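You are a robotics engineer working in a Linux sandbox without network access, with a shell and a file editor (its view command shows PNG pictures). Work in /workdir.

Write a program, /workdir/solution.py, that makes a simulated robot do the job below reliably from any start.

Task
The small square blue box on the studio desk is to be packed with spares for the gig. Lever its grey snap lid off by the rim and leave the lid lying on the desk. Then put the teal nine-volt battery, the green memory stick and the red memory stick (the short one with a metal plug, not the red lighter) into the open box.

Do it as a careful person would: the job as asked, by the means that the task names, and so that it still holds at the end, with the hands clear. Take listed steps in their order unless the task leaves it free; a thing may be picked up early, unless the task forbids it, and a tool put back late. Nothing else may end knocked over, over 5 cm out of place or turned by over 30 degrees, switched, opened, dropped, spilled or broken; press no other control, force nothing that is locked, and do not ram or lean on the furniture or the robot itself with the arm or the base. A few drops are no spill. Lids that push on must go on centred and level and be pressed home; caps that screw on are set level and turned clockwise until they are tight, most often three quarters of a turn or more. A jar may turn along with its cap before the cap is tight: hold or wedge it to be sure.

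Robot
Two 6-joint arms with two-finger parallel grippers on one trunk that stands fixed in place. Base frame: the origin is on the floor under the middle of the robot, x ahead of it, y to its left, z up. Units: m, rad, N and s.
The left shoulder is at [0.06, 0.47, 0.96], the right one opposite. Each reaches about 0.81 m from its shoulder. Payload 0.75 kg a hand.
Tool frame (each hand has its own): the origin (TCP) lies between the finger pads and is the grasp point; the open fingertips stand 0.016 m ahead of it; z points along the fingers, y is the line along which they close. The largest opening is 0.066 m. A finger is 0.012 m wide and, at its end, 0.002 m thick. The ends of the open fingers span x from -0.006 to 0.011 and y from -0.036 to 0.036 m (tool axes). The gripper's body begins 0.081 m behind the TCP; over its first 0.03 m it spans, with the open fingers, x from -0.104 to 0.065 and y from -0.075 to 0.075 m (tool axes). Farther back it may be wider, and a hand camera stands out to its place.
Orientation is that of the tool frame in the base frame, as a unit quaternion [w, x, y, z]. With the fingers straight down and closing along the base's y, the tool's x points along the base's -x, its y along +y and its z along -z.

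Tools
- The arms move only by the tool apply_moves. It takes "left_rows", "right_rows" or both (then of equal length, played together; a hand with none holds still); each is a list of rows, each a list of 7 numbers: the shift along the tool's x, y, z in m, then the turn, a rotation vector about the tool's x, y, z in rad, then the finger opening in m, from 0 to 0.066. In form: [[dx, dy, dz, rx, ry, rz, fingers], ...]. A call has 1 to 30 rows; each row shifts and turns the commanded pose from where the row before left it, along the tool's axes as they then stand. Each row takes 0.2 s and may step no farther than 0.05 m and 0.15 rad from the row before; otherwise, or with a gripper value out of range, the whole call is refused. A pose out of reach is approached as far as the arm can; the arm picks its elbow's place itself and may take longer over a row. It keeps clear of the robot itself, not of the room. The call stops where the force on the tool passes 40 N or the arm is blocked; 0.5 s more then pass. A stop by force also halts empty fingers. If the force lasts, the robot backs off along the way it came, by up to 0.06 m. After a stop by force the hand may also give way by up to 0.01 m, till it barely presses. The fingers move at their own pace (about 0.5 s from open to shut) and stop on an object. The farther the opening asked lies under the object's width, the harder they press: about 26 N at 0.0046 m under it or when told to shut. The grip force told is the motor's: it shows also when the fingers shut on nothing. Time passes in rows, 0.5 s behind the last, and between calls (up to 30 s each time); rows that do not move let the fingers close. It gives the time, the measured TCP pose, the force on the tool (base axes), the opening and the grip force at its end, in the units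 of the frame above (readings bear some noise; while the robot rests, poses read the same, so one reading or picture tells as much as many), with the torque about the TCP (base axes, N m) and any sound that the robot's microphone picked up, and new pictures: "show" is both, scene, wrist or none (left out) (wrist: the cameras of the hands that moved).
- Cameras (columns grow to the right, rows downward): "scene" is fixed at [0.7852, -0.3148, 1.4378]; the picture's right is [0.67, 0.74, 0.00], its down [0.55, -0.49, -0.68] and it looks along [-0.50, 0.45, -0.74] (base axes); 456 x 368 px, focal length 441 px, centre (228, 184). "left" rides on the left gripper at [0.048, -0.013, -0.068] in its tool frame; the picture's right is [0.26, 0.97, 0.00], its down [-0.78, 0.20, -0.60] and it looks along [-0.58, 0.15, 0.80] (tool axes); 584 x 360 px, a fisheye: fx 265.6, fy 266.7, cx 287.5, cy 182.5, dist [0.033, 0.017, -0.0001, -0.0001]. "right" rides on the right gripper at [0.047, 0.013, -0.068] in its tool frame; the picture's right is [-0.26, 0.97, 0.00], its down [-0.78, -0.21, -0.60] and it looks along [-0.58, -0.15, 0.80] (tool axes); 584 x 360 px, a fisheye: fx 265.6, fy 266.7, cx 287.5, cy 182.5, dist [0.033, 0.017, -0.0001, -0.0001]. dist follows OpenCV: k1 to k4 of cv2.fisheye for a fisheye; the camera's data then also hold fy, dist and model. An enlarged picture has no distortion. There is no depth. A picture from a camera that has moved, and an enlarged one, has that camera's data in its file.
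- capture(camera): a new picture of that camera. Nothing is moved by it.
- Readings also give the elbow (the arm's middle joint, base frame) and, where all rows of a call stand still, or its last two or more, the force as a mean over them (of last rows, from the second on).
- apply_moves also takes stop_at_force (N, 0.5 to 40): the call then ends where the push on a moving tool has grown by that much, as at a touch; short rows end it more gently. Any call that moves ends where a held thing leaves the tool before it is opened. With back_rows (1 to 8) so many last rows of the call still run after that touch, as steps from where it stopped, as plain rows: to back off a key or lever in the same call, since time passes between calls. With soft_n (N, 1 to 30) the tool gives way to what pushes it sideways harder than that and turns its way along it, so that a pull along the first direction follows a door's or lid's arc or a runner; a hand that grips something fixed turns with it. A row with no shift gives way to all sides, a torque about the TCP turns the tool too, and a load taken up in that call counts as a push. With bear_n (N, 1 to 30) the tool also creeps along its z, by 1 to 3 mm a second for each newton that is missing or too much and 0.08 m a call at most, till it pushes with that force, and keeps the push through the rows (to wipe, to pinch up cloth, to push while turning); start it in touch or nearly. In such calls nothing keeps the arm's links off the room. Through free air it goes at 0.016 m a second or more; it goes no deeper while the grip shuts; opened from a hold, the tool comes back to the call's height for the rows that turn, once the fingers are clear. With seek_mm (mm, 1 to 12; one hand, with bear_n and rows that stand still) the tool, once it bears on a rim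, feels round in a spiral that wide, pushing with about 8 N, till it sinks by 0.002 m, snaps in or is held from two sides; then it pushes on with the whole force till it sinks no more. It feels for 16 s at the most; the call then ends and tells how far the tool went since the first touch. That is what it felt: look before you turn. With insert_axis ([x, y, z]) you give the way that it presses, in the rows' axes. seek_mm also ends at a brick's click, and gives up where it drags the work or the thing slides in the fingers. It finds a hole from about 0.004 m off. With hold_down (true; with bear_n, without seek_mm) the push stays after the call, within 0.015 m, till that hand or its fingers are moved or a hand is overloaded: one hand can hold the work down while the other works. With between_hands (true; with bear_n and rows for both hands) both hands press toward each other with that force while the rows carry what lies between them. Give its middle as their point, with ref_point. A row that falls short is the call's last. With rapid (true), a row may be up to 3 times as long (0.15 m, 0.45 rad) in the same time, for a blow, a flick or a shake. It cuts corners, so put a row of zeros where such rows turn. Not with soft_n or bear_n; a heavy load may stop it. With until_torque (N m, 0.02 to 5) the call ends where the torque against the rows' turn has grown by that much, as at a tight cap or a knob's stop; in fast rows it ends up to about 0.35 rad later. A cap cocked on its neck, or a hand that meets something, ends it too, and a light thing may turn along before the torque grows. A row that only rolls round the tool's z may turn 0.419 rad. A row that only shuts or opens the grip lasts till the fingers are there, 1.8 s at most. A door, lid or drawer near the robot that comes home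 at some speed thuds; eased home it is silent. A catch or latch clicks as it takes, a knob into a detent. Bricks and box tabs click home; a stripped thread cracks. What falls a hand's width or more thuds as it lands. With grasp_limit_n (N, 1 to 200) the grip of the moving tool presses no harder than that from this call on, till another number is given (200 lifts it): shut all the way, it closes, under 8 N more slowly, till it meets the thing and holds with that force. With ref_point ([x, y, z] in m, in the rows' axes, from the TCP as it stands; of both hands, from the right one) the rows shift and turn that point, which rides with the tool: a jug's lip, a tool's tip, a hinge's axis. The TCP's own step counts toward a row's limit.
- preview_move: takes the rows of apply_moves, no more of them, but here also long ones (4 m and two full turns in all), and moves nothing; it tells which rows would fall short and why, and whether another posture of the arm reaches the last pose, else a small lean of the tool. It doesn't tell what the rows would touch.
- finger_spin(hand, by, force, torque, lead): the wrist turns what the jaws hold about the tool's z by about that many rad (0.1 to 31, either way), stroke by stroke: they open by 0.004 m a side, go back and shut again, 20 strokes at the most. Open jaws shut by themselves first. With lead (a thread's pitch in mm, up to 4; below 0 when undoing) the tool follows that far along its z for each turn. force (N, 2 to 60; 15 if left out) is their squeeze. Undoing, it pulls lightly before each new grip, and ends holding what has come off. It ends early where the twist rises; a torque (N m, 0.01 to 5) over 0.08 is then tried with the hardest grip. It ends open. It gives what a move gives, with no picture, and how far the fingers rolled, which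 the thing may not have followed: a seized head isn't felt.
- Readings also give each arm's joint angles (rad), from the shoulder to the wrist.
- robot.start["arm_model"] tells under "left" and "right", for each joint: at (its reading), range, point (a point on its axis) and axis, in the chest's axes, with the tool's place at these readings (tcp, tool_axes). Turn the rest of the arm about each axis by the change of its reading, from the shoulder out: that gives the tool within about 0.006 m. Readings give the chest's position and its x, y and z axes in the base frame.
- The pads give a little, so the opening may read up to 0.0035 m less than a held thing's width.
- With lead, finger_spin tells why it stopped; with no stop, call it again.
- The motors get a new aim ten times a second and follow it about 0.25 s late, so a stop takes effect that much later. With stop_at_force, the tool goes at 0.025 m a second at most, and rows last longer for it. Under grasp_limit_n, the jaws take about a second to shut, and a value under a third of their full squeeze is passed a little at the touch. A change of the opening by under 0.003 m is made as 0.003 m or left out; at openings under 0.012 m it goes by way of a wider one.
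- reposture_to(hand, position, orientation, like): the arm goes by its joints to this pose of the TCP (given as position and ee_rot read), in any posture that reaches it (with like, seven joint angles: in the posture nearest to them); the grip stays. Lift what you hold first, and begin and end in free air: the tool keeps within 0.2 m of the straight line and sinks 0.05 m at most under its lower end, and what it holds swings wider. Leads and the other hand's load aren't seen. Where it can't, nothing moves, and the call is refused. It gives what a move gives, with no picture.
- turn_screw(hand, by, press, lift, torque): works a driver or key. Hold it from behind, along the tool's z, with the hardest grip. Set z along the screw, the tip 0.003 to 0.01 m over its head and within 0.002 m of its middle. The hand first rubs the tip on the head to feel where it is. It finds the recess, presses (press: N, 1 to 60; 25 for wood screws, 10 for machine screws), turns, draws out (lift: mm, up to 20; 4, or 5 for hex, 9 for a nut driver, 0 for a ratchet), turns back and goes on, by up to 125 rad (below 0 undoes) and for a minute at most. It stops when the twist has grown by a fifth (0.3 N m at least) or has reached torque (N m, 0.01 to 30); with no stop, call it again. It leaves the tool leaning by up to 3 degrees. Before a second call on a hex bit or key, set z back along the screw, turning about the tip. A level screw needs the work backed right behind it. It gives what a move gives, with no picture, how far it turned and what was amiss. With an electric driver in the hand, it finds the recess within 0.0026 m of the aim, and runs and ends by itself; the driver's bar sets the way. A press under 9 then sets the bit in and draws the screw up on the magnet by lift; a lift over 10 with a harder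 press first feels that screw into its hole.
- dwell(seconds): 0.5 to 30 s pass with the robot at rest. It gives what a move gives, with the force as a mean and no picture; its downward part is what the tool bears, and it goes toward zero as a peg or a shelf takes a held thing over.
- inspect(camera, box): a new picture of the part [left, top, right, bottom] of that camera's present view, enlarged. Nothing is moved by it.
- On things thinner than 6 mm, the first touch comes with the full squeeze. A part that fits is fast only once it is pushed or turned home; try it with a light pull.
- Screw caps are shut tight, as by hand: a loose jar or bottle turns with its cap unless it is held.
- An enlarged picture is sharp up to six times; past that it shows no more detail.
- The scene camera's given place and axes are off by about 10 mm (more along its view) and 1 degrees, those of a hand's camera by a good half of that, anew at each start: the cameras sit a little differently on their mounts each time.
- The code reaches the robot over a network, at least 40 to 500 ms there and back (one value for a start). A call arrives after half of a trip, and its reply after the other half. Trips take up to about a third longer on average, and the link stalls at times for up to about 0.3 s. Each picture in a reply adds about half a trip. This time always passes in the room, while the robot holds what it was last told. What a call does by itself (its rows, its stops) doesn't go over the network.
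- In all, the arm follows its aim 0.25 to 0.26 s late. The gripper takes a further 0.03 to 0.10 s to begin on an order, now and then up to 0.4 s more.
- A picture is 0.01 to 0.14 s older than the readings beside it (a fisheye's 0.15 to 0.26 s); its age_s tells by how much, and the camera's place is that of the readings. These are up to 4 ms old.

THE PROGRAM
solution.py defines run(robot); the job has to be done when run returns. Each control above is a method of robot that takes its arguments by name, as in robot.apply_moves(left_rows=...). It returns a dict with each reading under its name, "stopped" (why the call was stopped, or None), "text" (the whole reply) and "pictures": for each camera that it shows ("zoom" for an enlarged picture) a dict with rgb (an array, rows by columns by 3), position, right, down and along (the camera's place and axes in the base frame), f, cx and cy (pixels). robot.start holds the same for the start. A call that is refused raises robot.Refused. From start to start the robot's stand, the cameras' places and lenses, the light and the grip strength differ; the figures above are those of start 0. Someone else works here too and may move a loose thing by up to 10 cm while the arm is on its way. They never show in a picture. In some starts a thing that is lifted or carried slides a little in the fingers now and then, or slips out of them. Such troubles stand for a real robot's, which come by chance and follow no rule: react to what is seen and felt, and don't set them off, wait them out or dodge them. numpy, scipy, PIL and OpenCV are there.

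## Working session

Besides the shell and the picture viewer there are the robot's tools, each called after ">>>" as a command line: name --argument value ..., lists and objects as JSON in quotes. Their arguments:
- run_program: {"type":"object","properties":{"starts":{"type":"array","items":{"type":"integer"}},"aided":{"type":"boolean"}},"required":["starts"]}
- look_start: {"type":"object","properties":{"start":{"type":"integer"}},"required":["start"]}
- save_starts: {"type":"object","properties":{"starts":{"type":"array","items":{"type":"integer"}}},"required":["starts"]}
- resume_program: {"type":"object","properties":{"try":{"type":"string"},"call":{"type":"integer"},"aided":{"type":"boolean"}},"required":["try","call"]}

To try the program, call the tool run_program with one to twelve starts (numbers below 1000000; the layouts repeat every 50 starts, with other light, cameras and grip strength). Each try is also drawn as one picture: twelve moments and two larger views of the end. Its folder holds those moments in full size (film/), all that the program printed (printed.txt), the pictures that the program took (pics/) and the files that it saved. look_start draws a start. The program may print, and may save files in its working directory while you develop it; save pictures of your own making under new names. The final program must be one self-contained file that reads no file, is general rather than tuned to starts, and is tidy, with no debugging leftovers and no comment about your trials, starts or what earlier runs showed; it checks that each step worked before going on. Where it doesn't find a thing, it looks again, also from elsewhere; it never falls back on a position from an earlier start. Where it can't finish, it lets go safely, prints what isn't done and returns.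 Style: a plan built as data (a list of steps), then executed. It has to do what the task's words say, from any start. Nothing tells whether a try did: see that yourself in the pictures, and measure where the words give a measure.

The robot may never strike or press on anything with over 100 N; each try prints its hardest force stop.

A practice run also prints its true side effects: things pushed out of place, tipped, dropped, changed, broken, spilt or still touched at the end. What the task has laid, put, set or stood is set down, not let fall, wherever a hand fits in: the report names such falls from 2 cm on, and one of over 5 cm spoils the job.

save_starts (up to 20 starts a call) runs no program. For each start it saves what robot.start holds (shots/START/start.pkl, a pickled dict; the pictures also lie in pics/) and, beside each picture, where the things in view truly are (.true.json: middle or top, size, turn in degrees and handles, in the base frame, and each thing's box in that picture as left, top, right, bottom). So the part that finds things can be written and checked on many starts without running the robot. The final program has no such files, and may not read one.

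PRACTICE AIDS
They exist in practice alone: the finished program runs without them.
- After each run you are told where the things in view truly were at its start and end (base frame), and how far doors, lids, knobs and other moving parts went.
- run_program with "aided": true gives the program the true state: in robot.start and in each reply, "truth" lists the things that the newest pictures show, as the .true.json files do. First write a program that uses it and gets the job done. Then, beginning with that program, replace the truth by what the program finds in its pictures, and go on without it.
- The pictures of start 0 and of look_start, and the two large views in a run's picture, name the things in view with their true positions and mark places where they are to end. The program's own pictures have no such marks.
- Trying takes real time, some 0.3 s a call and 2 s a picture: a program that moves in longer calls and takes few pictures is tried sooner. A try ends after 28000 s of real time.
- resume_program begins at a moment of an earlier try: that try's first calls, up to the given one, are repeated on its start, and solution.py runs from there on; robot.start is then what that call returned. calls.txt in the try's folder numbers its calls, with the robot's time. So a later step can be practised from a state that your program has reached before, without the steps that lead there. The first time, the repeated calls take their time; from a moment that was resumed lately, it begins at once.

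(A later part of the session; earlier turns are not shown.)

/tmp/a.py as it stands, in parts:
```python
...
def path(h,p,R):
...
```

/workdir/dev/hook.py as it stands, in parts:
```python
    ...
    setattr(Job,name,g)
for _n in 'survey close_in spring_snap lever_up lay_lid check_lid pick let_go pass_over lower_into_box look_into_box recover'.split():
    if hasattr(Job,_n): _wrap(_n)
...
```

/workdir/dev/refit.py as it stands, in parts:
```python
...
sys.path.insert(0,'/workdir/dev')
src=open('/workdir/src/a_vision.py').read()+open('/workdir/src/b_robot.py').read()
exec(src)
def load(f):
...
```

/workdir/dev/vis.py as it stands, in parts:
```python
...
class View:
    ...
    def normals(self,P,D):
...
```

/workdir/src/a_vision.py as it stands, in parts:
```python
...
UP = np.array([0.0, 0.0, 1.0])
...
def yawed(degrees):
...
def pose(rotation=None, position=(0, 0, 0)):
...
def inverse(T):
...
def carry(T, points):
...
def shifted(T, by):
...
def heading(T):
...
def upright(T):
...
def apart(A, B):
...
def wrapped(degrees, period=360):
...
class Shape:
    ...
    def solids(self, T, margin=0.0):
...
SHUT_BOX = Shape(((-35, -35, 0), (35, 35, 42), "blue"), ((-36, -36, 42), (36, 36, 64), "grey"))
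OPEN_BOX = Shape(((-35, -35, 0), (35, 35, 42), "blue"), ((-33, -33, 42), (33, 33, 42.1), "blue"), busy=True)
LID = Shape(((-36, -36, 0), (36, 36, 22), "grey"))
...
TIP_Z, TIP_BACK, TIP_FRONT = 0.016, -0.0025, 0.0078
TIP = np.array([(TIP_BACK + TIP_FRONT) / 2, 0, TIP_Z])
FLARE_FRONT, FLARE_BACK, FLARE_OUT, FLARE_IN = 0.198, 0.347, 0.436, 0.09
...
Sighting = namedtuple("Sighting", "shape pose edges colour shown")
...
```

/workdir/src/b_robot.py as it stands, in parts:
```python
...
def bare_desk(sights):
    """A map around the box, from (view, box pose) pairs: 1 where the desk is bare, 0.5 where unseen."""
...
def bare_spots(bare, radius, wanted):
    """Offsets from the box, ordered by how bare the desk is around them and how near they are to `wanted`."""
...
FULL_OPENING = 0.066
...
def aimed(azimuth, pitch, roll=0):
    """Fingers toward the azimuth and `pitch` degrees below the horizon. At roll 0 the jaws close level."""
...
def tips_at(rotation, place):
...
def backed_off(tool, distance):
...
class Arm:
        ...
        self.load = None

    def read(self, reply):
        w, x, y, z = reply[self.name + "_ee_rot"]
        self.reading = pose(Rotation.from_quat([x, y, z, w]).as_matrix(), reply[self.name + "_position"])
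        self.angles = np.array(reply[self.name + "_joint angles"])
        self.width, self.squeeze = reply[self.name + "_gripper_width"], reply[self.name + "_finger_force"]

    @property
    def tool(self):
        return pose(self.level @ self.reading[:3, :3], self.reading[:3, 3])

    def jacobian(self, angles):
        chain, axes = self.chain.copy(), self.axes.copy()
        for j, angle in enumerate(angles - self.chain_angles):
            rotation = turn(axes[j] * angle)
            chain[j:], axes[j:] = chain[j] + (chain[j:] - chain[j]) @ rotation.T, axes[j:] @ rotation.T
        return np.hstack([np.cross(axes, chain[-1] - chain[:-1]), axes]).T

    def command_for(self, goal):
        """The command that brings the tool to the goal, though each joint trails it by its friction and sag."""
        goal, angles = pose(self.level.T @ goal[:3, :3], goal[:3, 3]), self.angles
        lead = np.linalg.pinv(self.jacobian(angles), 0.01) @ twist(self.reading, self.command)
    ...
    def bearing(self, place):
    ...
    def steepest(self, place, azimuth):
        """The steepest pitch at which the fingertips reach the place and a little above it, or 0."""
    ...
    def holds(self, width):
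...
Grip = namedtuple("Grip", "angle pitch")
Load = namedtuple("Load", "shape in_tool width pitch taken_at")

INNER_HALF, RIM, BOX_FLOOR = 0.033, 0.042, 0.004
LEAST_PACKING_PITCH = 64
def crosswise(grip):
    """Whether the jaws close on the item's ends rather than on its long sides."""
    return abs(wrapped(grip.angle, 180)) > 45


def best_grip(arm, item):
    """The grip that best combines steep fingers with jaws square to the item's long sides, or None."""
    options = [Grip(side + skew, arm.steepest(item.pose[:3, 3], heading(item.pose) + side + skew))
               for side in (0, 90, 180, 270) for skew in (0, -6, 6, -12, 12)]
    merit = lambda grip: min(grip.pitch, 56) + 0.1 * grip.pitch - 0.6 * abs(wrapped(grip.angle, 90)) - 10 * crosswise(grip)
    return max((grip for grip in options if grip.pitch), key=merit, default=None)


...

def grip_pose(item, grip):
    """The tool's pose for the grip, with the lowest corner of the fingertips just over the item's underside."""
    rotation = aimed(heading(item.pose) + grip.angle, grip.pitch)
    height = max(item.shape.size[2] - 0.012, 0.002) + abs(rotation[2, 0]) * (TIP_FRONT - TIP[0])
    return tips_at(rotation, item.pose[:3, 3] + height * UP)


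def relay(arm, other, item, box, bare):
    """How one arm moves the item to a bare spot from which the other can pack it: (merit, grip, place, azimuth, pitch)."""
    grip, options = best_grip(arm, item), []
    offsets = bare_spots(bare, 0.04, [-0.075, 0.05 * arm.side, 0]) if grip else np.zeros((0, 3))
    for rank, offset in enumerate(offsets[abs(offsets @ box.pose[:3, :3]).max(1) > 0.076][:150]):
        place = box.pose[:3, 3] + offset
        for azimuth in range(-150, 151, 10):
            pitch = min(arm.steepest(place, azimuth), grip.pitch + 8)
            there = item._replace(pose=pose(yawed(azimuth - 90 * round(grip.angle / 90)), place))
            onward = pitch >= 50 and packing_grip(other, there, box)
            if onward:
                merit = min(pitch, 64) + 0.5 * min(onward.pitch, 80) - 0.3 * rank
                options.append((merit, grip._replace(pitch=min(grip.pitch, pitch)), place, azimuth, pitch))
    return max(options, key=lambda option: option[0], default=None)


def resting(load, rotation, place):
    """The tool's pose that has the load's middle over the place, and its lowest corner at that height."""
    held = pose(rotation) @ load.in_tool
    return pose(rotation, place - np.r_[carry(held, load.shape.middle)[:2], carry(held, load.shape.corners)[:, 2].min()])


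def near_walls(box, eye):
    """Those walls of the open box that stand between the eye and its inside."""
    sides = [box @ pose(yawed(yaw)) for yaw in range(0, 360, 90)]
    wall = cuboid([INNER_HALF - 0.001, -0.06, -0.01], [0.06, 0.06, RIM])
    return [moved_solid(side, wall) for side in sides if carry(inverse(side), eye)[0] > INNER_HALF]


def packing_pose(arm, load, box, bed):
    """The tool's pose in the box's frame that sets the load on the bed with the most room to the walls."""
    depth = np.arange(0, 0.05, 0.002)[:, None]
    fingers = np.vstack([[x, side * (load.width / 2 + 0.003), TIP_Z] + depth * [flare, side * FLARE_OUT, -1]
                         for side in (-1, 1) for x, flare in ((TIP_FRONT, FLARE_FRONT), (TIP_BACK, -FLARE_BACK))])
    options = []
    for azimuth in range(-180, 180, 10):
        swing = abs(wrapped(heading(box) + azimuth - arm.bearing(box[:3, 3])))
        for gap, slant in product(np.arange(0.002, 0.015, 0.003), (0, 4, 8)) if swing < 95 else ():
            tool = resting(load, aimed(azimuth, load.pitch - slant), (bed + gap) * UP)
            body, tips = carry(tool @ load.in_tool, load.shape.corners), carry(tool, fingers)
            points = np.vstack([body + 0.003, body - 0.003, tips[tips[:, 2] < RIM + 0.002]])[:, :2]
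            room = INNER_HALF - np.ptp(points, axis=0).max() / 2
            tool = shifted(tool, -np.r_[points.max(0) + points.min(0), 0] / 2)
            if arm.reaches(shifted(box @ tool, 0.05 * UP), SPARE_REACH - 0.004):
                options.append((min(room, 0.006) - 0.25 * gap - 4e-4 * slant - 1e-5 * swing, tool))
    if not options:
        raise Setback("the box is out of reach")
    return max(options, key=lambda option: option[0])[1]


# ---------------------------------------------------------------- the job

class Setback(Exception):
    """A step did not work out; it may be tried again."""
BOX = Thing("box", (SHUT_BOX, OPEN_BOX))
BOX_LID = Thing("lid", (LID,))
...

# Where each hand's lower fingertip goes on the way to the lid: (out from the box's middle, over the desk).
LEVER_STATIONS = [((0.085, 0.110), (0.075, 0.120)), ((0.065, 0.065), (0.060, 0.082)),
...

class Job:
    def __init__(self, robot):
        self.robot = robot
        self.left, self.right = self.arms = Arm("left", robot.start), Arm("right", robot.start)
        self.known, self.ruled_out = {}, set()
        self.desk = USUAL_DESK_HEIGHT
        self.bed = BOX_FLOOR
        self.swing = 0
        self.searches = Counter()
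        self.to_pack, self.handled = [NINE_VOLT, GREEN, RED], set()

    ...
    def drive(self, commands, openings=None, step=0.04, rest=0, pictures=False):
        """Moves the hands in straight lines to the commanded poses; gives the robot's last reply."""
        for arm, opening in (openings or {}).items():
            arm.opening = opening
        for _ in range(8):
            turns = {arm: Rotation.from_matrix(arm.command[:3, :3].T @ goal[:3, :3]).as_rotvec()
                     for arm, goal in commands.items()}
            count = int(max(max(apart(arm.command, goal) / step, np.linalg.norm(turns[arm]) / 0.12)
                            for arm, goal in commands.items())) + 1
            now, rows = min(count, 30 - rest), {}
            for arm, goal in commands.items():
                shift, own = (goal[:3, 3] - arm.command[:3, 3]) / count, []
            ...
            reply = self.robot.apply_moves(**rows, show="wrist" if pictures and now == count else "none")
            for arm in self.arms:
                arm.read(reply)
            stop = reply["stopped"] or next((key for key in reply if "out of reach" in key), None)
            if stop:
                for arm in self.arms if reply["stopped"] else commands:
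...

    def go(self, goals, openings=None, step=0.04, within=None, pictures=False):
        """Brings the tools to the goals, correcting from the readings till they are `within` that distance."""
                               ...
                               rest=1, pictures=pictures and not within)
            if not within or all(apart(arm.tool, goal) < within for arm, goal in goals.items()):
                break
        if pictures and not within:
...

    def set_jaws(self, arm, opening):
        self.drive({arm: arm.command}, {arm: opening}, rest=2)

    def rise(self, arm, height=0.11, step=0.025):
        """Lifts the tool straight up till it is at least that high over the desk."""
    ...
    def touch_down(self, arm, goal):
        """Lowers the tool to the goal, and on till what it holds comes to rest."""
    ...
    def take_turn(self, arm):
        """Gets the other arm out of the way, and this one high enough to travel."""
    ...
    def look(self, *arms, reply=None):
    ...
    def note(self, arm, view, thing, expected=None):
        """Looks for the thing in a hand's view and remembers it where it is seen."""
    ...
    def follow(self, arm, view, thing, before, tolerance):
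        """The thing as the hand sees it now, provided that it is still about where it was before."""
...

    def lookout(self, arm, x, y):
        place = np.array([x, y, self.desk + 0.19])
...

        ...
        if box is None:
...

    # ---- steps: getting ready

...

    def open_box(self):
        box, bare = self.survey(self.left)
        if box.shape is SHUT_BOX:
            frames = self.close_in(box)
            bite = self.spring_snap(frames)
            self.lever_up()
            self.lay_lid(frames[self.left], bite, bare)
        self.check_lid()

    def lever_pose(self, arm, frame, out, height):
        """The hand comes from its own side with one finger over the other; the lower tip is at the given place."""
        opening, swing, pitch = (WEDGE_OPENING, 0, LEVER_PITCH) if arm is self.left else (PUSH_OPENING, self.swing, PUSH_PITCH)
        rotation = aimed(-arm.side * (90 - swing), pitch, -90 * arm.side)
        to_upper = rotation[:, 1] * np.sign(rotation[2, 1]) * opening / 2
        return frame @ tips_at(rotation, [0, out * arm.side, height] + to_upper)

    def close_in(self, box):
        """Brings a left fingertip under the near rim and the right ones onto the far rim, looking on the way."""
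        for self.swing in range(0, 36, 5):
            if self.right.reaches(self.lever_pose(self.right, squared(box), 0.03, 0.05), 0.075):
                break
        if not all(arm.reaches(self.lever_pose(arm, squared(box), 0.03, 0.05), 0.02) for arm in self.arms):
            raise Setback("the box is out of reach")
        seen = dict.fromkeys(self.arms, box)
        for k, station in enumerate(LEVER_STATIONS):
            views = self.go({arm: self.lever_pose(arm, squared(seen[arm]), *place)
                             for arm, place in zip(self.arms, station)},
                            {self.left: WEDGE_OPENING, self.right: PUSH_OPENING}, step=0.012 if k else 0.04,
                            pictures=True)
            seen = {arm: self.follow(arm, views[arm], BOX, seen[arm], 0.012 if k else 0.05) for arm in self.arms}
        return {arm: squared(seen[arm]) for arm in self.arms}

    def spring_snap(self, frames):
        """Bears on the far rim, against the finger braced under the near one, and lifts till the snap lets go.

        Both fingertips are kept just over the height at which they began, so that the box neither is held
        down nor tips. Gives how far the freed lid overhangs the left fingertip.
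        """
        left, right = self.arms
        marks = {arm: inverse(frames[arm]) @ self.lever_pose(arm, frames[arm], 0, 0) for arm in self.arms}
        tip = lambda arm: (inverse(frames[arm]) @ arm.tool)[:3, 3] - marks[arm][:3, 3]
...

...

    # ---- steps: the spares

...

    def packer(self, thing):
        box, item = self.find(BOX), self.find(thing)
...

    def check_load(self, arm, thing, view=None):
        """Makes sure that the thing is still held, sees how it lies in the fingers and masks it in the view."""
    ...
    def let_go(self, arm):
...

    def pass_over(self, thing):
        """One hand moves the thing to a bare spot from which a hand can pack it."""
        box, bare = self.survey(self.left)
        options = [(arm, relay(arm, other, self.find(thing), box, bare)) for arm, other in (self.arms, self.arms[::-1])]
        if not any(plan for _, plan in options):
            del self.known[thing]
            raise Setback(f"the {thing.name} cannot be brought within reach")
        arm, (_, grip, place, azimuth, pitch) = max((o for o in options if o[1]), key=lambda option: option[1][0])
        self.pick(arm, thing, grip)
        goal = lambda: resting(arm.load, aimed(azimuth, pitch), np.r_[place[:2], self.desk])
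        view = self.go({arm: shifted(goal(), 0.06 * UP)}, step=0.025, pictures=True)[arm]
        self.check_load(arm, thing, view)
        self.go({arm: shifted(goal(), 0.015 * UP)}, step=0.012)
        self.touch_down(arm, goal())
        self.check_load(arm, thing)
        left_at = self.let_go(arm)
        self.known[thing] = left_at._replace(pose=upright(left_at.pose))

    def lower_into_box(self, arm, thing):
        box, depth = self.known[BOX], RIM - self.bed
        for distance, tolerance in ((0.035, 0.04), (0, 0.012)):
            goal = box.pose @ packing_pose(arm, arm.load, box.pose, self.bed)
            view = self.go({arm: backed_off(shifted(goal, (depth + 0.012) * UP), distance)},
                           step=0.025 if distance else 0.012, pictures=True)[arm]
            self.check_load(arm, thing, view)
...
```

View /workdir/viz/t.png

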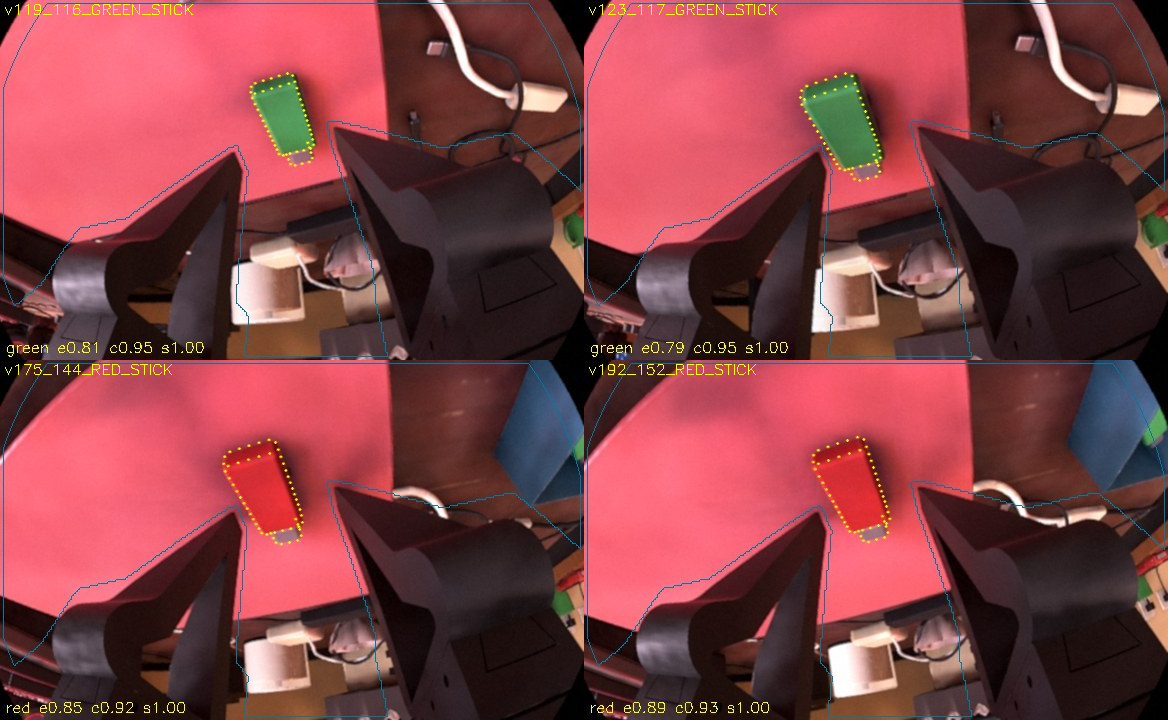

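```bash
cd /workdir && grep -h mount runs/05[012]*/trace.txt | paste - - | sed 's/  */ /g' | cut -c1-120; python3 - <<'E'
import glob,re,json
import numpy as np
for d in sorted(glob.glob('runs/0[45]*')):
    try: L=open(d+'/trace.txt').read().splitlines()
    except: continue
    first=None; held=False; out=[]; sec=''
    pos={}
    for l in L:
        m=re.match(r'\[(\d+)\]\s+(.*)',l)
        if not m: continue
        c,t=m.group(1),m.group(2)
        if t.startswith('=='): sec=t
        if t.startswith('TRUE'):
            for x in t[5:].split(' | '):
                mm=re.match(r'(\w+) \[(.*?)\] y(-?\d+)',x)
                if not mm: continue
                n=mm.group(1); p=np.array(eval(mm.group(2)))
                if n in('battery','stick') and p[2] in (787,792,791):
                    k=[q for q in pos.setdefault(n,[]) if np.abs(q-p)[:2].max()<9]
                    if not k:
                        if len(pos[n])>=(1 if n=='battery' else 2): out.append(f"{c} {n} {p[:2]} y{mm.group(3)} from {[q[:2].tolist() for q in pos[n]]} in {sec[3:30]}")
                        pos[n].append(p)
    if out: print(d[5:],*out,sep='\n   ')
E
```

```text
[3] mount [-3.9 -1.5 0.3] 0.9	[3] mount [-8. 8.4 -1.4] 0.84
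[3] mount [-4.9 3.3 12.7] 0.91	[3] mount [ 6.3 -0.4 -3.8] 0.91
[3] mount [ 3.8 -3.5 -3.6] 0.9	[3] mount [-1.4 2.3 -0.7] 0.88
[3] mount [-7.4 3. 4.6] 0.89	[3] mount [-6.7 5.1 -2.2] 0.91
[3] mount [ 5.4 -4.2 -12.6] 0.98	[3] mount [ 4.3 -0.1 1.2] 0.9
[3] mount [-1.3 -2.3 0.1] 0.95	[3] mount [ 3.2 4.6 -4.6] 0.94
[3] mount [-7.2 0.1 1.8] 0.93	[3] mount [-0.3 -3.3 -8.2] 0.97
[3] mount [-8.6 2.7 4.8] 0.93	[3] mount [-0.8 3.6 0.1] 0.89
[3] mount [-1.7 -1.5 -0.9] 0.86	[3] mount [-3.7 -1.9 4.1] 0.84
[3] mount [ 0.4 -1. 1.2] 0.9	[3] mount [-0.3 2.1 -4.1] 0.88
[3] mount [-8.4 -1.8 10.8] 0.92	[3] mount [-1.7 0.2 2.4] 0.96
[3] mount [ 6.6 -5.2 -1.8] 0.91	[3] mount [-7.9 -1.5 1.6] 0.97
[3] mount [-9.1 3.4 -4.8] 0.93	[3] mount [-7.3 -9.4 3.2] 0.94
[3] mount [-2.5 -3. 0.3] 0.91	[3] mount [ 2.9 1.7 -6.9] 0.96
[3] mount [-1. -2.8 2.9] 0.89	[3] mount [-1.4 -2.6 2.4] 0.77
[3] mount [-1.1 -1.3 -1.6] 0.92	[3] mount [ 3.5 3.8 -8. ] 0.87
[3] mount [ 4.4 1.7 -8.4] 0.95	[3] mount [-7.7 -4.5 -2.9] 0.98
[3] mount [-5.9 7.8 8.3] 0.93	[3] mount [ 10.4 3.1 -11.9] 0.89
[3] mount [-5.2 -0.2 2.9] 0.91	[3] mount [ 2.3 -2.1 -1.4] 0.92
041_start0
   50 battery [ 474 -120] y-92 from [[530, -140]] in pick right battery Grip(ang
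041_start3
   43 battery [ 523 -121] y-89 from [[480, -90]] in pick right battery Grip(ang
046_start1
   142 battery [495 128] y83 from [[530, -90]] in recover
051_start13
   145 stick [492 128] y-130 from [[476, -30], [566, -20]] in lower_into_box left red mem
051_start15
   50 battery [444 -64] y-112 from [[480, -90]] in pick right battery Grip(ang
051_start16
   92 stick [437  35] y-48 from [[426, -130], [516, -120]] in lower_into_box right red me
052_start20
   83 stick [408 -88] y-90 from [[376, -80], [466, -70]] in pick right red memory stick
   84 stick [439 -96] y-90 from [[376, -80], [466, -70], [408, -88]] in pick right red memory stick
052_start22
   59 stick [ 487 -200] y-116 from [[426, -130], [516, -120]] in pick right green memory sti
052_start27
   48 battery [402   5] y-89 from [[480, -90]] in pick right battery Grip(ang
   86 stick [401 -83] y-97 from [[426, -30], [516, -20]] in pick right green memory sti
052_start28
   48 battery [ 416 -233] y-88 from [[480, -190]] in pick right battery Grip(ang
   49 battery [ 399 -244] y-88 from [[480, -190], [416, -233]] in recover
```

```bash
cd /workdir && cp src/b_robot.py dev/b_robot_052.py && python3 - <<'E'
s=open('src/b_robot.py').read()
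def rep(a,b,n=1):
    global s
    assert s.count(a)==n,(s.count(a),a)
    s=s.replace(a,b)

# ---- grips
a=s.index('def best_grip(arm, item):'); b=s.index('def resting(load')
s=s[:a]+'''def grip_pose(item, grip):
    """The tool's pose for the grip, with the lowest corner of the fingertips just over the item's underside."""
    rotation = aimed(heading(item.pose) + grip.angle, grip.pitch)
    height = max(item.shape.size[2] - 0.012, 0.002) + abs(rotation[2, 0]) * (TIP_FRONT - TIP[0])
    return tips_at(rotation, item.pose[:3, 3] + height * UP)


def finger_backs(opening):
    """Points on the outer edges of the fingers' ends."""
    depth = np.arange(0, 0.05, 0.002)[:, None]
    return np.vstack([[x, side * (opening / 2 + 0.0005), TIP_Z] + depth * [flare, side * FLARE_OUT, -1]
                      for side in (-1, 1) for x, flare in ((TIP_FRONT, FLARE_FRONT), (TIP_BACK, -FLARE_BACK))])


def crowded(item, grip, obstacles):
    """Whether the open fingers would meet one of the obstacles."""
    points = carry(grip_pose(item, grip), finger_backs(grip_width(item, grip) + 0.012))
    return any(((points @ normals.T) < offsets).all(1).any() for normals, offsets in obstacles)


def best_grip(arm, item, obstacles, sides):
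    """The grip that best combines steep fingers with jaws square to the item's long sides, or None."""
    def merit(grip):
        return (min(grip.pitch, 56) + 0.1 * grip.pitch - 0.6 * abs(wrapped(grip.angle, 90))
                - 10 * crosswise(grip) - 30 * crowded(item, grip, obstacles))

    options = [Grip(side + skew, arm.steepest(item.pose[:3, 3], heading(item.pose) + side + skew))
               for side in sides for skew in range(-24, 25, 6)]
    return max((grip for grip in options if grip.pitch), key=merit, default=None)


def packing_grip(arm, item, box):
    """A grip with which the arm can both take the item and lower it level into the box, or None."""
    at_box = arm.steepest(box.pose[:3, 3], arm.bearing(box.pose[:3, 3])) - 2
    options = [Grip(side, min(arm.steepest(item.pose[:3, 3], heading(item.pose) + side), at_box)) for side in (0, 180)]
    best = max(options, key=lambda grip: grip.pitch)
    return best if best.pitch >= LEAST_PACKING_PITCH else None


def relays(arm, grip, item, packer, box, bare):
    """The ways in which the arm can move the item to a bare spot from which the packer can pack it."""
    offsets = bare_spots(bare, 0.04, [-0.075, -0.05 * packer.side, 0])
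    for rank, offset in enumerate(offsets[abs(offsets @ box.pose[:3, :3]).max(1) > 0.076][:150]):
        place = box.pose[:3, 3] + offset
        for azimuth in range(-150, 151, 10):
            pitch = min(arm.steepest(place, azimuth), grip.pitch + 8)
            there = item._replace(pose=pose(yawed(azimuth - 90 * round(grip.angle / 90)), place))
            onward = pitch >= 50 and packing_grip(packer, there, box)
            if onward:
                merit = min(pitch, 64) + 0.5 * min(onward.pitch, 80) - 0.3 * rank - 0.3 * abs(wrapped(grip.angle, 90))
                yield Relay(merit, arm, grip._replace(pitch=min(grip.pitch, pitch)), place, aimed(azimuth, pitch))


'''+s[b:]
rep('''Load = namedtuple("Load", "shape in_tool width pitch taken_at")
''','''Load = namedtuple("Load", "shape in_tool width pitch taken_at")
Relay = namedtuple("Relay", "merit arm grip place rotation")
''')
rep('''    return abs(wrapped(grip.angle, 180)) > 45

''','''    return abs(wrapped(grip.angle, 180)) > 45


def grip_width(item, grip):
    return item.shape.size[0 if crosswise(grip) else 1]

''')
rep('''    depth = np.arange(0, 0.05, 0.002)[:, None]
    fingers = np.vstack([[x, side * (load.width / 2 + 0.003), TIP_Z] + depth * [flare, side * FLARE_OUT, -1]
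                         for side in (-1, 1) for x, flare in ((TIP_FRONT, FLARE_FRONT), (TIP_BACK, -FLARE_BACK))])
    options = []
''','''    fingers, options = finger_backs(load.width + 0.005), []
''')

# ---- lever constants / class
a=s.index('# Where each hand\'s lower fingertip goes'); b=s.index('class Job:')
s=s[:a]+s[b:]
rep('''# ---------------------------------------------------------------- the job
''','''# ---------------------------------------------------------------- planning the levering

# Where the left and the right lower fingertip go on the way to the lid: (out from the box's middle, over the desk).
STATIONS = [((0.085, 0.110), (0.075, 0.120)), ((0.065, 0.065), (0.060, 0.082)),
            ((0.048, 0.043), (0.045, 0.060)), ((0.0385, 0.0365), (0.0395, 0.0475))]
LOOSE_LID_STATIONS = [STATIONS[0], ((0.075, 0.060), (0.070, 0.070))]
LEAST_BITE, PINCHED_RIM = 0.012, 0.018
HARDEST_BEARING = 0.04  # how far the two commands together may lie inside the box


class Lever:
    """A hand that comes at the box from its own side, one finger over the other, swung by `swing` toward the robot."""

    def __init__(self, arm, box, opening, pitch, swing=0):
        self.arm, self.box, self.opening, self.pitch = arm, box, opening, pitch
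        self.rotation = aimed(-arm.side * (90 - swing), pitch, -90 * arm.side)

    @property
    def frame(self):
        """The box's pose, turned by quarter turns to lie as nearly along the base's axes as it can."""
        return pose(yawed(wrapped(heading(self.box.pose), 90)), self.box.pose[:3, 3])

    @property
    def axes(self):
        """Along the rim, out from the box and up."""
        return self.frame[:3, :3] * [1, self.arm.side, 1]

    def at(self, out, height, opening=None):
        """The tool's pose that has the lower fingertip so far out from the box's middle and so high."""
        to_upper = self.rotation[:, 1] * np.sign(self.rotation[2, 1]) * (opening or self.opening) / 2
        return self.frame @ tips_at(self.rotation, [0, out * self.arm.side, height] + to_upper)

    @property
    def tip(self):
        return (self.arm.tool - self.at(0, 0))[:3, 3] @ self.axes

    @property
    def lead(self):
        return (self.arm.command - self.arm.reading)[:3, 3] @ self.axes

    def reaches(self, spare):
        return self.arm.reaches(self.at(0.03, 0.05), spare)

    def advanced(self, inward, lift):
        """The command moved on. A push also deflects the arm along the rim, which is made up for."""
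        along = -0.5 * inward - np.clip(0.3 * self.tip[0], -0.001, 0.001)
        return shifted(self.arm.command, self.axes @ [along, -inward, lift])


def levers(left, right, box):
    """The wedge that goes under the near rim, and the pusher that bears on the far one as squarely as it can."""
    wedge = Lever(left, box, 0.045, 32)
    pushers = [Lever(right, box, 0.018, 40, swing) for swing in range(0, 56, 5)]
    pushers = [p for p in pushers[:8] if p.reaches(0.075)] + [p for p in pushers[7:] if p.reaches(0.03)]
    if not pushers or not wedge.reaches(0.02):
        raise Setback("the box is out of reach")
    return wedge, pushers[0]


def overhang(wedge, pusher):
    """How far the lid stands out over the wedge's tip."""
    return LID.size[1] - 0.001 - wedge.tip[1] - pusher.tip[1]


# ---------------------------------------------------------------- the job
''')
rep('''        self.swing = 0
        self.searches = Counter()
''','''        self.sprung = False
        self.searches, self.failed_grips = Counter(), Counter()
''')
rep('''            for arm in self.arms:
                arm.read(reply)
            stop =''','''            for arm in self.arms:
                arm.read(reply)
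            self.sprung = self.sprung or "pop" in (reply.get("heard") or "")
            stop =''')
rep('''            if not within or all(apart(arm.tool, goal) < within for arm, goal in goals.items()):
''','''            if not within or all(apart(arm.tool, goal) < within or arm.is_borne for arm, goal in goals.items()):
''')
rep('''    @property
    def holds_something(self):''','''    @property
    def is_borne(self):
        """Whether something keeps the tool from sinking."""
        return (self.reading - self.command)[2, 3] > 0.009

    @property
    def holds_something(self):''')
rep('''    def set_jaws(self, arm, opening):
        self.drive({arm: arm.command}, {arm: opening}, rest=2)
''','''    def set_jaws(self, arm, opening):
        self.drive({arm: arm.reading if arm.is_borne else arm.command}, {arm: opening}, rest=2)
''')

# ---- lookouts
a=s.index('    def lookout(self, arm, x, y):'); b=s.index('    # ---- steps: getting ready')
s=s[:a]+'''    def look_at(self, arm, x, y):
        """Takes the hand to where its camera has this place on the desk in view, and gives that view."""
        for pitch in range(80, 39, -5):
            tool = tips_at(aimed(0, pitch), [x, y, self.desk] - 0.2 * aimed(0, pitch - 10)[:, 2])
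            if arm.reaches(tool, 0.055):
                break
        self.take_turn(arm)
        return self.go({arm: tool}, {arm: 0.06}, pictures=True)[arm]

    def find(self, thing):
        """Where the thing is, as last seen or by looking from one place after another."""
        if thing in self.known:
            return self.known[thing]
        hint = self.spot(self.scene(), thing) or self.known.get(BOX)
        x, y = hint.pose[:2, 3] if hint else (0.45, 0.0)
        places = [(x, y), (x - 0.04, -y), *product((0.44, 0.36, 0.52), (-0.13, 0.13))]
        self.searches[thing] += 1
        for x, y in np.roll(places, -(self.searches[thing] // 3), axis=0):
            arm = self.left if y > 0.02 else self.right
            view = self.look_at(arm, x, y)
            if self.note(arm, view, thing):
                for other in set(self.to_pack) - set(self.known):
                    seen = self.note(arm, view, other)
                    if seen and seen.shown < 0.85:
                        del self.known[other]
                return self.known[thing]
        raise Setback(f"the {thing.name} is nowhere in sight")

    def survey(self):
        """Looks at the box from above and from the scene camera; gives the box and the map of bare desk."""
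        x, y = self.find(BOX).pose[:2, 3]
        view = self.look_at(self.left, x, y + 0.03)
        box = self.note(self.left, view, BOX)
        if box is None:
            del self.known[BOX]
            raise Setback("the box is not where it was")
        scene = self.scene()
        from_afar = self.spot(scene, BOX, box)
        return box, bare_desk([(view, box)] + ([(scene, from_afar)] if from_afar else []))

'''+s[b:]
s=s.replace('self.survey(self.left)','self.survey()')

# ---- lid
a=s.index('    def open_box(self):'); b=s.index('    # ---- steps: the spares')
s=s[:a]+'''    def open_box(self):
        box, bare = self.survey()
        if box.shape is SHUT_BOX:
            wedge, pusher = levers(self.left, self.right, box)
            self.close_in(wedge, pusher)
            self.spring_snap(wedge, pusher)
            self.slide_lid(wedge, pusher)
            bite = overhang(wedge, pusher)
            self.lever_up(wedge)
            self.lay_lid(wedge, bite, bare)
        self.check_lid()

    def close_in(self, *both):
        """Brings a left fingertip under the near rim and the right ones onto the far rim, looking on the way."""
        for k, station in enumerate(LOOSE_LID_STATIONS if self.sprung else STATIONS):
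            views = self.go({lever.arm: lever.at(*place) for lever, place in zip(both, station)},
                            {lever.arm: lever.opening for lever in both}, step=0.012 if k else 0.04, pictures=True)
            tolerance = 0.012 if k and not self.sprung else 0.05
            for lever in both:
                lever.box = self.follow(lever.arm, views[lever.arm], BOX, lever.box, tolerance)

    def spring_snap(self, wedge, pusher):
        """Bears on the far rim, against the finger braced under the near one, and lifts till the snap lets go.

        Both fingertips are kept just over the height at which they began, so that the box neither is held
        down nor tips.
        """
        heights = np.array([wedge.tip[2], pusher.tip[2]]) + 0.0015
        for _ in range(40):
            self.sprung = self.sprung or overhang(wedge, pusher) > LEAST_BITE
            if self.sprung:
                return
            if -wedge.lead[1] - pusher.lead[1] > HARDEST_BEARING:
                break
            wedge_low, pusher_low = heights - [wedge.tip[2], pusher.tip[2]]
            slack = np.clip(0.010 - wedge.lead[2], 0, 0.007) * (wedge_low > 0)
            self.drive({self.left: wedge.advanced(0.0012, 0.001 + slack + np.clip(0.6 * wedge_low, -0.002, 0.002)),
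                        self.right: pusher.advanced(0.0012, np.clip(0.001 + 2 * pusher_low, -0.003, 0.005))},
                       {arm: arm.width for arm in self.arms}, rest=1)
        raise Setback("the lid's snap did not let go")

    def slide_lid(self, wedge, pusher):
        """Eases off, opens the left jaws out of the freed lid's way and pushes it in between them."""
        if overhang(wedge, pusher) > LEAST_BITE:
            return
        self.go({self.left: wedge.at(wedge.tip[1], 0.038), self.right: pusher.at(pusher.tip[1], 0.05)},
                {self.left: 0.064, self.right: pusher.opening}, step=0.01)
        if wedge.tip[1] > 0.045:
            self.go({self.left: wedge.at(0.0385, 0.038)}, step=0.008)
        for _ in range(8):
            missing = LEAST_BITE + 0.003 - overhang(wedge, pusher)
            if missing < 0.002:
                return self.set_jaws(self.left, wedge.opening)
            self.go({self.right: pusher.at(pusher.tip[1] - min(missing + 0.002, 0.012), 0.05)}, step=0.004)
        self.sprung = False
        raise Setback("the lid does not slide")

    def lever_up(self, wedge):
        """Pinches the freed rim and lifts it, so that the lid swings up about its far edge and comes away."""
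        left, right = self.arms
        self.go({right: shifted(right.tool, 0.02 * UP)}, step=0.02)
        self.go({right: backed_off(shifted(right.tool, 0.04 * UP), 0.05)})
        self.set_jaws(left, 0.034)
        self.set_jaws(left, 0.0)
        left.load = Load(LID, None, PINCHED_RIM, wedge.pitch, left.tool)
        self.rise(left, 0.108, step=0.008)
        self.check_load(left, BOX_LID)

    def lay_lid(self, wedge, bite, bare):
        """Sets the lid's low edge on a bare spot, lowers the rim on the finger under it and draws that out."""
        left, (along, back, _) = self.left, wedge.axes.T
        spot = next((s for s in bare_spots(bare, 0.05, 0.11 * back) if max(s @ back, abs(s @ along)) > 0.09), None)
        if spot is None:
            raise Setback("there is no room for the lid")
        out = LID.size[1] / 2 - bite
        edge_drop = (LID.size[1] - bite) * np.sin(np.radians(wedge.pitch + 3))
        down = shifted(wedge.at(out - 0.014 * np.sin(np.radians(wedge.pitch)) * 0, 0, left.width), spot)
        self.go({left: shifted(down, (left.tool - down)[2, 3] * UP)}, step=0.02)
        self.check_load(left, BOX_LID)
        self.go({left: shifted(down, edge_drop * UP)}, step=0.012)
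        left.load = None
        self.set_jaws(left, 0.03)
        lowered = shifted(wedge.at(out + 0.006, 0.003), spot)
        self.go({left: lowered}, {left: wedge.opening}, step=0.006)
        self.go({left: shifted(lowered, 0.05 * back)}, step=0.01)
        self.go({left: shifted(lowered, 0.07 * back + 0.025 * UP)}, step=0.015)
        self.known[BOX_LID] = Sighting(LID, shifted(wedge.frame, spot), 1, 1, 1)
        self.known[BOX] = wedge.box._replace(shape=OPEN_BOX)

    def check_lid(self):
        box, _ = self.survey()
        lid = self.note(self.left, self.look(self.left)[self.left], BOX_LID)
        if box.shape is not OPEN_BOX or lid is None or abs((lid.pose - box.pose)[2, 3]) > 0.025:
            raise Setback("the lid is not lying on the desk")
        self.ruled_out.add(SHUT_BOX)

'''.replace("out - 0.014 * np.sin(np.radians(wedge.pitch)) * 0","out")+s[b:]

# ---- spares
a=s.index('    def packer(self, thing):'); b=s.index('    def check_load(')
s=s[:a]+'''    def obstacles(self):
        return [solid for thing in (BOX, BOX_LID) if thing in self.known
                for solid in self.known[thing].shape.solids(self.known[thing].pose)]

    def needs_other_grip(self, thing):
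        """Where the fingers have twice failed to get at its sides, the thing is next taken by its ends."""
        return self.failed_grips[thing] % 3 == 2

    def packer(self, thing):
        """The arm and grip with which the thing can go straight into the box, or None."""
        box, item = self.find(BOX), self.find(thing)
        options = [(arm, packing_grip(arm, item, box)) for arm in self.arms if not self.needs_other_grip(thing)]
        options = [(arm, grip) for arm, grip in options if grip and not crowded(item, grip, self.obstacles())]
        return max(options, key=lambda option: option[1].pitch, default=None)

    def pick(self, arm, thing, grip):
        """Closes in on the thing, looking on the way, and lifts it. After a failed grip: narrower and deeper."""
        item, failed = self.known[thing], self.failed_grips[thing]
        width, azimuth = grip_width(item, grip), heading(item.pose) + grip.angle
        opening = min(width + (0.012 if failed else 0.022), FULL_OPENING)
        self.take_turn(arm)
        for distance, tolerance in ((0.11, 0.035), (0.06, 0.02), (0.028, 0.012)):
            view = self.go({arm: backed_off(grip_pose(item, grip), distance)}, {arm: opening},
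                           step=0.04 if distance > 0.1 else 0.012, pictures=True)[arm]
            item = self.follow(arm, view, thing, item, tolerance)
            half_turns = round(wrapped(azimuth - heading(item.pose) - grip.angle) / 180)
            grip = grip._replace(angle=grip.angle + 180 * half_turns)
        self.failed_grips[thing] += 1
        goal = shifted(grip_pose(item, grip), -0.002 * min(failed, 2) * UP)
        view = self.go({arm: goal}, step=0.012, within=0.003, pictures=True)[arm]
        if apart(arm.tool, goal) > 0.014:
            raise Setback(f"the fingers do not get at the {thing.name}")
        item = self.follow(arm, view, thing, item, 0.008)
        in_tool = inverse(arm.tool) @ item.pose @ pose(yawed(wrapped(grip.angle, 90)))
        in_tool = shifted(in_tool, [0, -carry(in_tool, item.shape.middle)[1], 0])
        arm.load = Load(item.shape, in_tool, width, grip.pitch, arm.tool)
        self.handled.add(thing)
        del self.known[thing]
        self.set_jaws(arm, 0.0)
        if not arm.holds(width):
            raise Setback(f"the fingers missed the {thing.name}")
        del self.failed_grips[thing]
        self.rise(arm, max(0.082, arm.tool[2, 3] - self.desk + 0.025), step=0.015)
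        self.check_load(arm, thing)

'''+s[b:]
a=s.index('    def pass_over(self, thing):'); b=s.index('    def lower_into_box(')
s=s[:a]+'''    def pass_over(self, thing):
        """One hand moves the thing to a bare spot from which a hand can pack it."""
        box, bare = self.survey()
        item, sides = self.find(thing), (90, 270) if self.needs_other_grip(thing) else (0, 90, 180, 270)
        grips = {arm: best_grip(arm, item, self.obstacles(), sides) for arm in self.arms}
        options = [option for arm, packer in product(self.arms, self.arms) if grips[arm]
                   for option in relays(arm, grips[arm], item, packer, box, bare)]
        if not options:
            del self.known[thing]
            self.failed_grips[thing] += self.needs_other_grip(thing)
            raise Setback(f"the {thing.name} cannot be brought within reach")
        _, arm, grip, place, rotation = max(options, key=lambda option: option.merit)
        self.pick(arm, thing, grip)
        view = self.go({arm: resting(arm.load, rotation, np.r_[place[:2], self.desk + 0.06])},
                       step=0.025, pictures=True)[arm]
        self.check_load(arm, thing, view)
        goal = resting(arm.load, rotation, np.r_[place[:2], self.desk])
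        self.go({arm: shifted(goal, 0.015 * UP)}, step=0.012)
        self.touch_down(arm, goal)
        self.check_load(arm, thing)
        left_at = self.let_go(arm)
        self.known[thing] = left_at._replace(pose=upright(left_at.pose))

'''+s[b:]
open('src/b_robot.py','w').write(s)
E
sed -i "s/'survey close_in spring_snap lever_up/'survey close_in spring_snap slide_lid lever_up/" dev/hook.py; ./build.sh; python3 - <<'E'
import sys; sys.path.insert(0,'/workdir')
import numpy as np, pickle, importlib.util
src=open('/workdir/src/a_vision.py').read()+open('/workdir/src/b_robot.py').read()
old=open('/workdir/src/a_vision.py').read()+open('/workdir/dev/b_robot_052.py').read()
N={};O={};exec(src,N);exec(old,O)
st=pickle.load(open('/workdir/shots/0/start.pkl','rb'))
class R: start=st
jn=N['Job'](R); jo=O['Job'](R)
box=N['Sighting'](N['SHUT_BOX'],N['pose'](N['yawed'](3),[.49,.13,.75]),1,1,1)
w,p=N['levers'](jn.left,jn.right,box)
fr=O['squared'](box); jo.swing=35
print(abs(p.at(.04,.05)-jo.lever_pose(jo.right,fr,.04,.05)).max(), abs(w.at(.04,.05)-jo.lever_pose(jo.left,fr,.04,.05)).max())
width=.017; out=.02
jaws=(0.045-width)/2*np.array([np.sin(np.radians(32)),-np.cos(np.radians(32))])
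print((jo.lever_pose(jo.left,fr,*([out,0]+jaws))-w.at(out,0,width))[:3,3])
for x,y in [(.49,.13),(.51,.13),(.53,.13),(.55,.13),(.49,.08),(.39,.08),(.44,.13),(.44,.03)]:
  for yaw in (0,13):
    box=box._replace(pose=N['pose'](N['yawed'](yaw),[x,y,.75]))
    try: w,p=N['levers'](jn.left,jn.right,box); print(x,y,yaw,round(90-np.degrees(np.arctan2(p.rotation[1,2],p.rotation[0,2]))),end=' | ')
    except Exception as e: print(x,y,yaw,e,end=' | ')
E
```

```text
1362 solution.py
0.0 0.0
[0. 0. 0.]
0.49 0.13 0 35 | 0.49 0.13 13 35 | 0.51 0.13 0 35 | 0.51 0.13 13 45 | 0.53 0.13 0 the box is out of reach | 0.53 0.13 13 the box is out of reach | 0.55 0.13 0 the box is out of reach | 0.55 0.13 13 the box is out of reach | 0.49 0.08 0 20 | 0.49 0.08 13 35 | 0.39 0.08 0 0 | 0.39 0.08 13 0 | 0.44 0.13 0 25 | 0.44 0.13 13 35 | 0.44 0.03 0 0 | 0.44 0.03 13 0 | 
```

>>> run_program --starts '[25,26]' --aided true

```text
start 25: the program ran to its end; ended at 297 s after 150 calls; force stops 0; side effects: none; picture: runs/053_start25/film.png
truly, at the start (base frame, m): ear plug box middle [0.49, 0.13, 0.771], turned -90.0 degrees; nine volt battery middle [0.53, -0.09, 0.792], turned -90.0 degrees; memory stick middle [0.476, -0.03, 0.787], turned -90.0 degrees; memory stick middle [0.566, -0.02, 0.787], turned -90.0 degrees; laptop lid middle [0.526, -0.141, 0.78], turned to -0.0 degrees (shut 0.0, open 103.0); ear plug box lid middle [0.49, 0.13, 0.803], turned -90.0 degrees; laptop middle [0.533, -0.141, 0.761], turned -86.0 degrees; white adapter lead middle [0.565, 0.077, 0.759]; usb plug middle [0.566, 0.07, 0.754], turned 80.0 degrees; jack plug middle [0.622, 0.056, 0.754], turned 13.0 degrees; video adapter middle [0.62, 0.165, 0.755], turned 76.0 degrees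; loose usb cable middle [0.66, 0.181, 0.755]; usb plug middle [0.677, 0.315, 0.754], turned -62.0 degrees; usb plug middle [0.674, 0.031, 0.754], turned 38.0 degrees; kick fader middle [0.464, -0.448, 0.815], slid to -0.0 (shut 0.0, open 0.08)
truly, at the end (base frame, m): ear plug box middle [0.489, 0.162, 0.771], turned -88.0 degrees; nine volt battery middle [0.489, 0.164, 0.762], turned 91.0 degrees; memory stick middle [0.489, 0.16, 0.783], turned -127.0 degrees; memory stick middle [0.486, 0.161, 0.775], turned -132.0 degrees; ear plug box lid middle [0.473, 0.272, 0.761], turned -110.0 degrees; laptop lid middle [0.526, -0.141, 0.78], turned to -0.0 degrees (shut 0.0, open 103.0); laptop middle [0.533, -0.141, 0.761], turned -86.0 degrees; keys fader middle [0.464, -0.586, 0.815], slid to -0.0 (shut 0.0, open 0.08); guitar fader middle [0.464, -0.621, 0.815], slid to -0.0 (shut 0.0, open 0.08); white adapter lead middle [0.565, 0.077, 0.759]; video adapter middle [0.62, 0.165, 0.755], turned 76.0 degrees; usb plug middle [0.566, 0.07, 0.754], turned 80.0 degrees; red keyboard cutoff knob middle [0.607, -0.56, 0.886], turned to 108.0 degrees (shut 0.0, open 270.0); vocal fader middle [0.464, -0.655, 0.815], slid to -0.0 (shut 0.0, open 0.08); usb plug middle [0.677, 0.315, 0.754], turned -62.0 degrees; loose usb cable middle [0.66, 0.181, 0.755]
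truly, parts that move: laptop lid turns from 0 (shut) to 103 (open) degrees: -0 at the start, -0 to -0 on the way, -0 at the end; kick fader slides from 0 (shut) to 80 (open) mm: -0 at the start, -0 to -0 on the way, -0 at the end; snare fader slides from 0 (shut) to 80 (open) mm: -0 at the start, -0 to -0 on the way, -0 at the end; first f key turns from 0 (shut) to 4 (open) degrees: -0 at the start, -0 to -0 on the way, -0 at the end; first g key turns from 0 (shut) to 4 (open) degrees: -0 at the start, -0 to -0 on the way, -0 at the end; hats fader slides from 0 (shut) to 80 (open) mm: -0 at the start, -0 to -0 on the way, -0 at the end; first a key turns from 0 (shut) to 4 (open) degrees: -0 at the start, -0 to -0 on the way, -0 at the end; bass fader slides from 0 (shut) to 80 (open) mm: -0 at the start, -0 to -0 on the way, -0 at the end
Done.

start 26: the program ran to its end; ended at 281 s after 146 calls; force stops 1, the hardest at 40 N; side effects: none; picture: runs/053_start26/film.png
truly, at the start (base frame, m): ear plug box middle [0.39, 0.08, 0.771], turned -90.0 degrees; nine volt battery middle [0.43, -0.14, 0.792], turned -90.0 degrees; memory stick middle [0.376, -0.08, 0.787], turned -90.0 degrees; memory stick middle [0.466, -0.07, 0.787], turned -90.0 degrees; laptop lid middle [0.426, -0.191, 0.78], turned to -0.0 degrees (shut 0.0, open 103.0); laptop middle [0.433, -0.191, 0.761], turned -86.0 degrees; ear plug box lid middle [0.39, 0.08, 0.803], turned -90.0 degrees; white adapter lead middle [0.465, 0.027, 0.759]; usb plug middle [0.466, 0.02, 0.754], turned 80.0 degrees; jack plug middle [0.522, 0.006, 0.754], turned 13.0 degrees; usb plug middle [0.574, -0.019, 0.754], turned 38.0 degrees; video adapter middle [0.52, 0.115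, 0.755], turned 76.0 degrees; usb hub lead middle [0.628, -0.226, 0.754]; loose usb cable middle [0.56, 0.131, 0.755]; usb hub middle [0.666, -0.07, 0.76], turned -78.0 degrees; lighter middle [0.649, 0.032, 0.757], turned -164.0 degrees
truly, at the end (base frame, m): ear plug box middle [0.393, 0.09, 0.771], turned -103.0 degrees; nine volt battery middle [0.397, 0.09, 0.762], turned -25.0 degrees; memory stick middle [0.394, 0.089, 0.783], turned -142.0 degrees; memory stick middle [0.392, 0.092, 0.775], turned -56.0 degrees; ear plug box lid middle [0.395, 0.212, 0.761], turned -103.0 degrees; laptop lid middle [0.426, -0.191, 0.78], turned to -0.0 degrees (shut 0.0, open 103.0); kick fader middle [0.364, -0.498, 0.815], slid to -0.0 (shut 0.0, open 0.08); laptop middle [0.433, -0.191, 0.761], turned -86.0 degrees; first f key middle [0.414, -0.524, 0.856], turned to -0.0 degrees (shut 0.0, open 4.0); snare fader middle [0.364, -0.533, 0.815], slid to -0.0 (shut 0.0, open 0.08); first g key middle [0.41, -0.548, 0.855], turned to -0.0 degrees (shut 0.0, open 4.0); red keyboard octave down button middle [0.525, -0.471, 0.88], slid to -0.0 (shut 0.0, open 0.002); first a key middle [0.41, -0.57, 0.855], turned to -0.0 degrees (shut 0.0, open 4.0); hats fader middle [0.364, -0.567, 0.815], slid to -0.0 (shut 0.0, open 0.08); first b key middle [0.415, -0.594, 0.856], turned to -0.0 degrees (shut 0.0, open 4.0); bass fader middle [0.364, -0.602, 0.815], slid to -0.0 (shut 0.0, open 0.08)
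truly, parts that move: laptop lid turns from 0 (shut) to 103 (open) degrees: -0 at the start, -0 to -0 on the way, -0 at the end; kick fader slides from 0 (shut) to 80 (open) mm: -0 at the start, -0 to -0 on the way, -0 at the end; first f key turns from 0 (shut) to 4 (open) degrees: -0 at the start, -0 to -0 on the way, -0 at the end; snare fader slides from 0 (shut) to 80 (open) mm: -0 at the start, -0 to -0 on the way, -0 at the end; first f sharp key turns from 0 (shut) to 6 (open) degrees: -0 at the start, -0 to -0 on the way, -0 at the end; first g key turns from 0 (shut) to 4 (open) degrees: -0 at the start, -0 to -0 on the way, -0 at the end; first g sharp key turns from 0 (shut) to 6 (open) degrees: -0 at the start, -0 to -0 on the way, -0 at the end; first a key turns from 0 (shut) to 4 (open) degrees: -0 at the start, -0 to -0 on the way, -0 at the end
put the red memory stick into the box: the red memory stick has moved
put the red memory stick into the box: the fingers do not get at the red memory stick
put the red memory stick into the box: stopped in row 2 (right hand): the force on the tool passed its limit at 40 N (the readings are from after the stop); the commanded pose is now the measured one
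Done.
```

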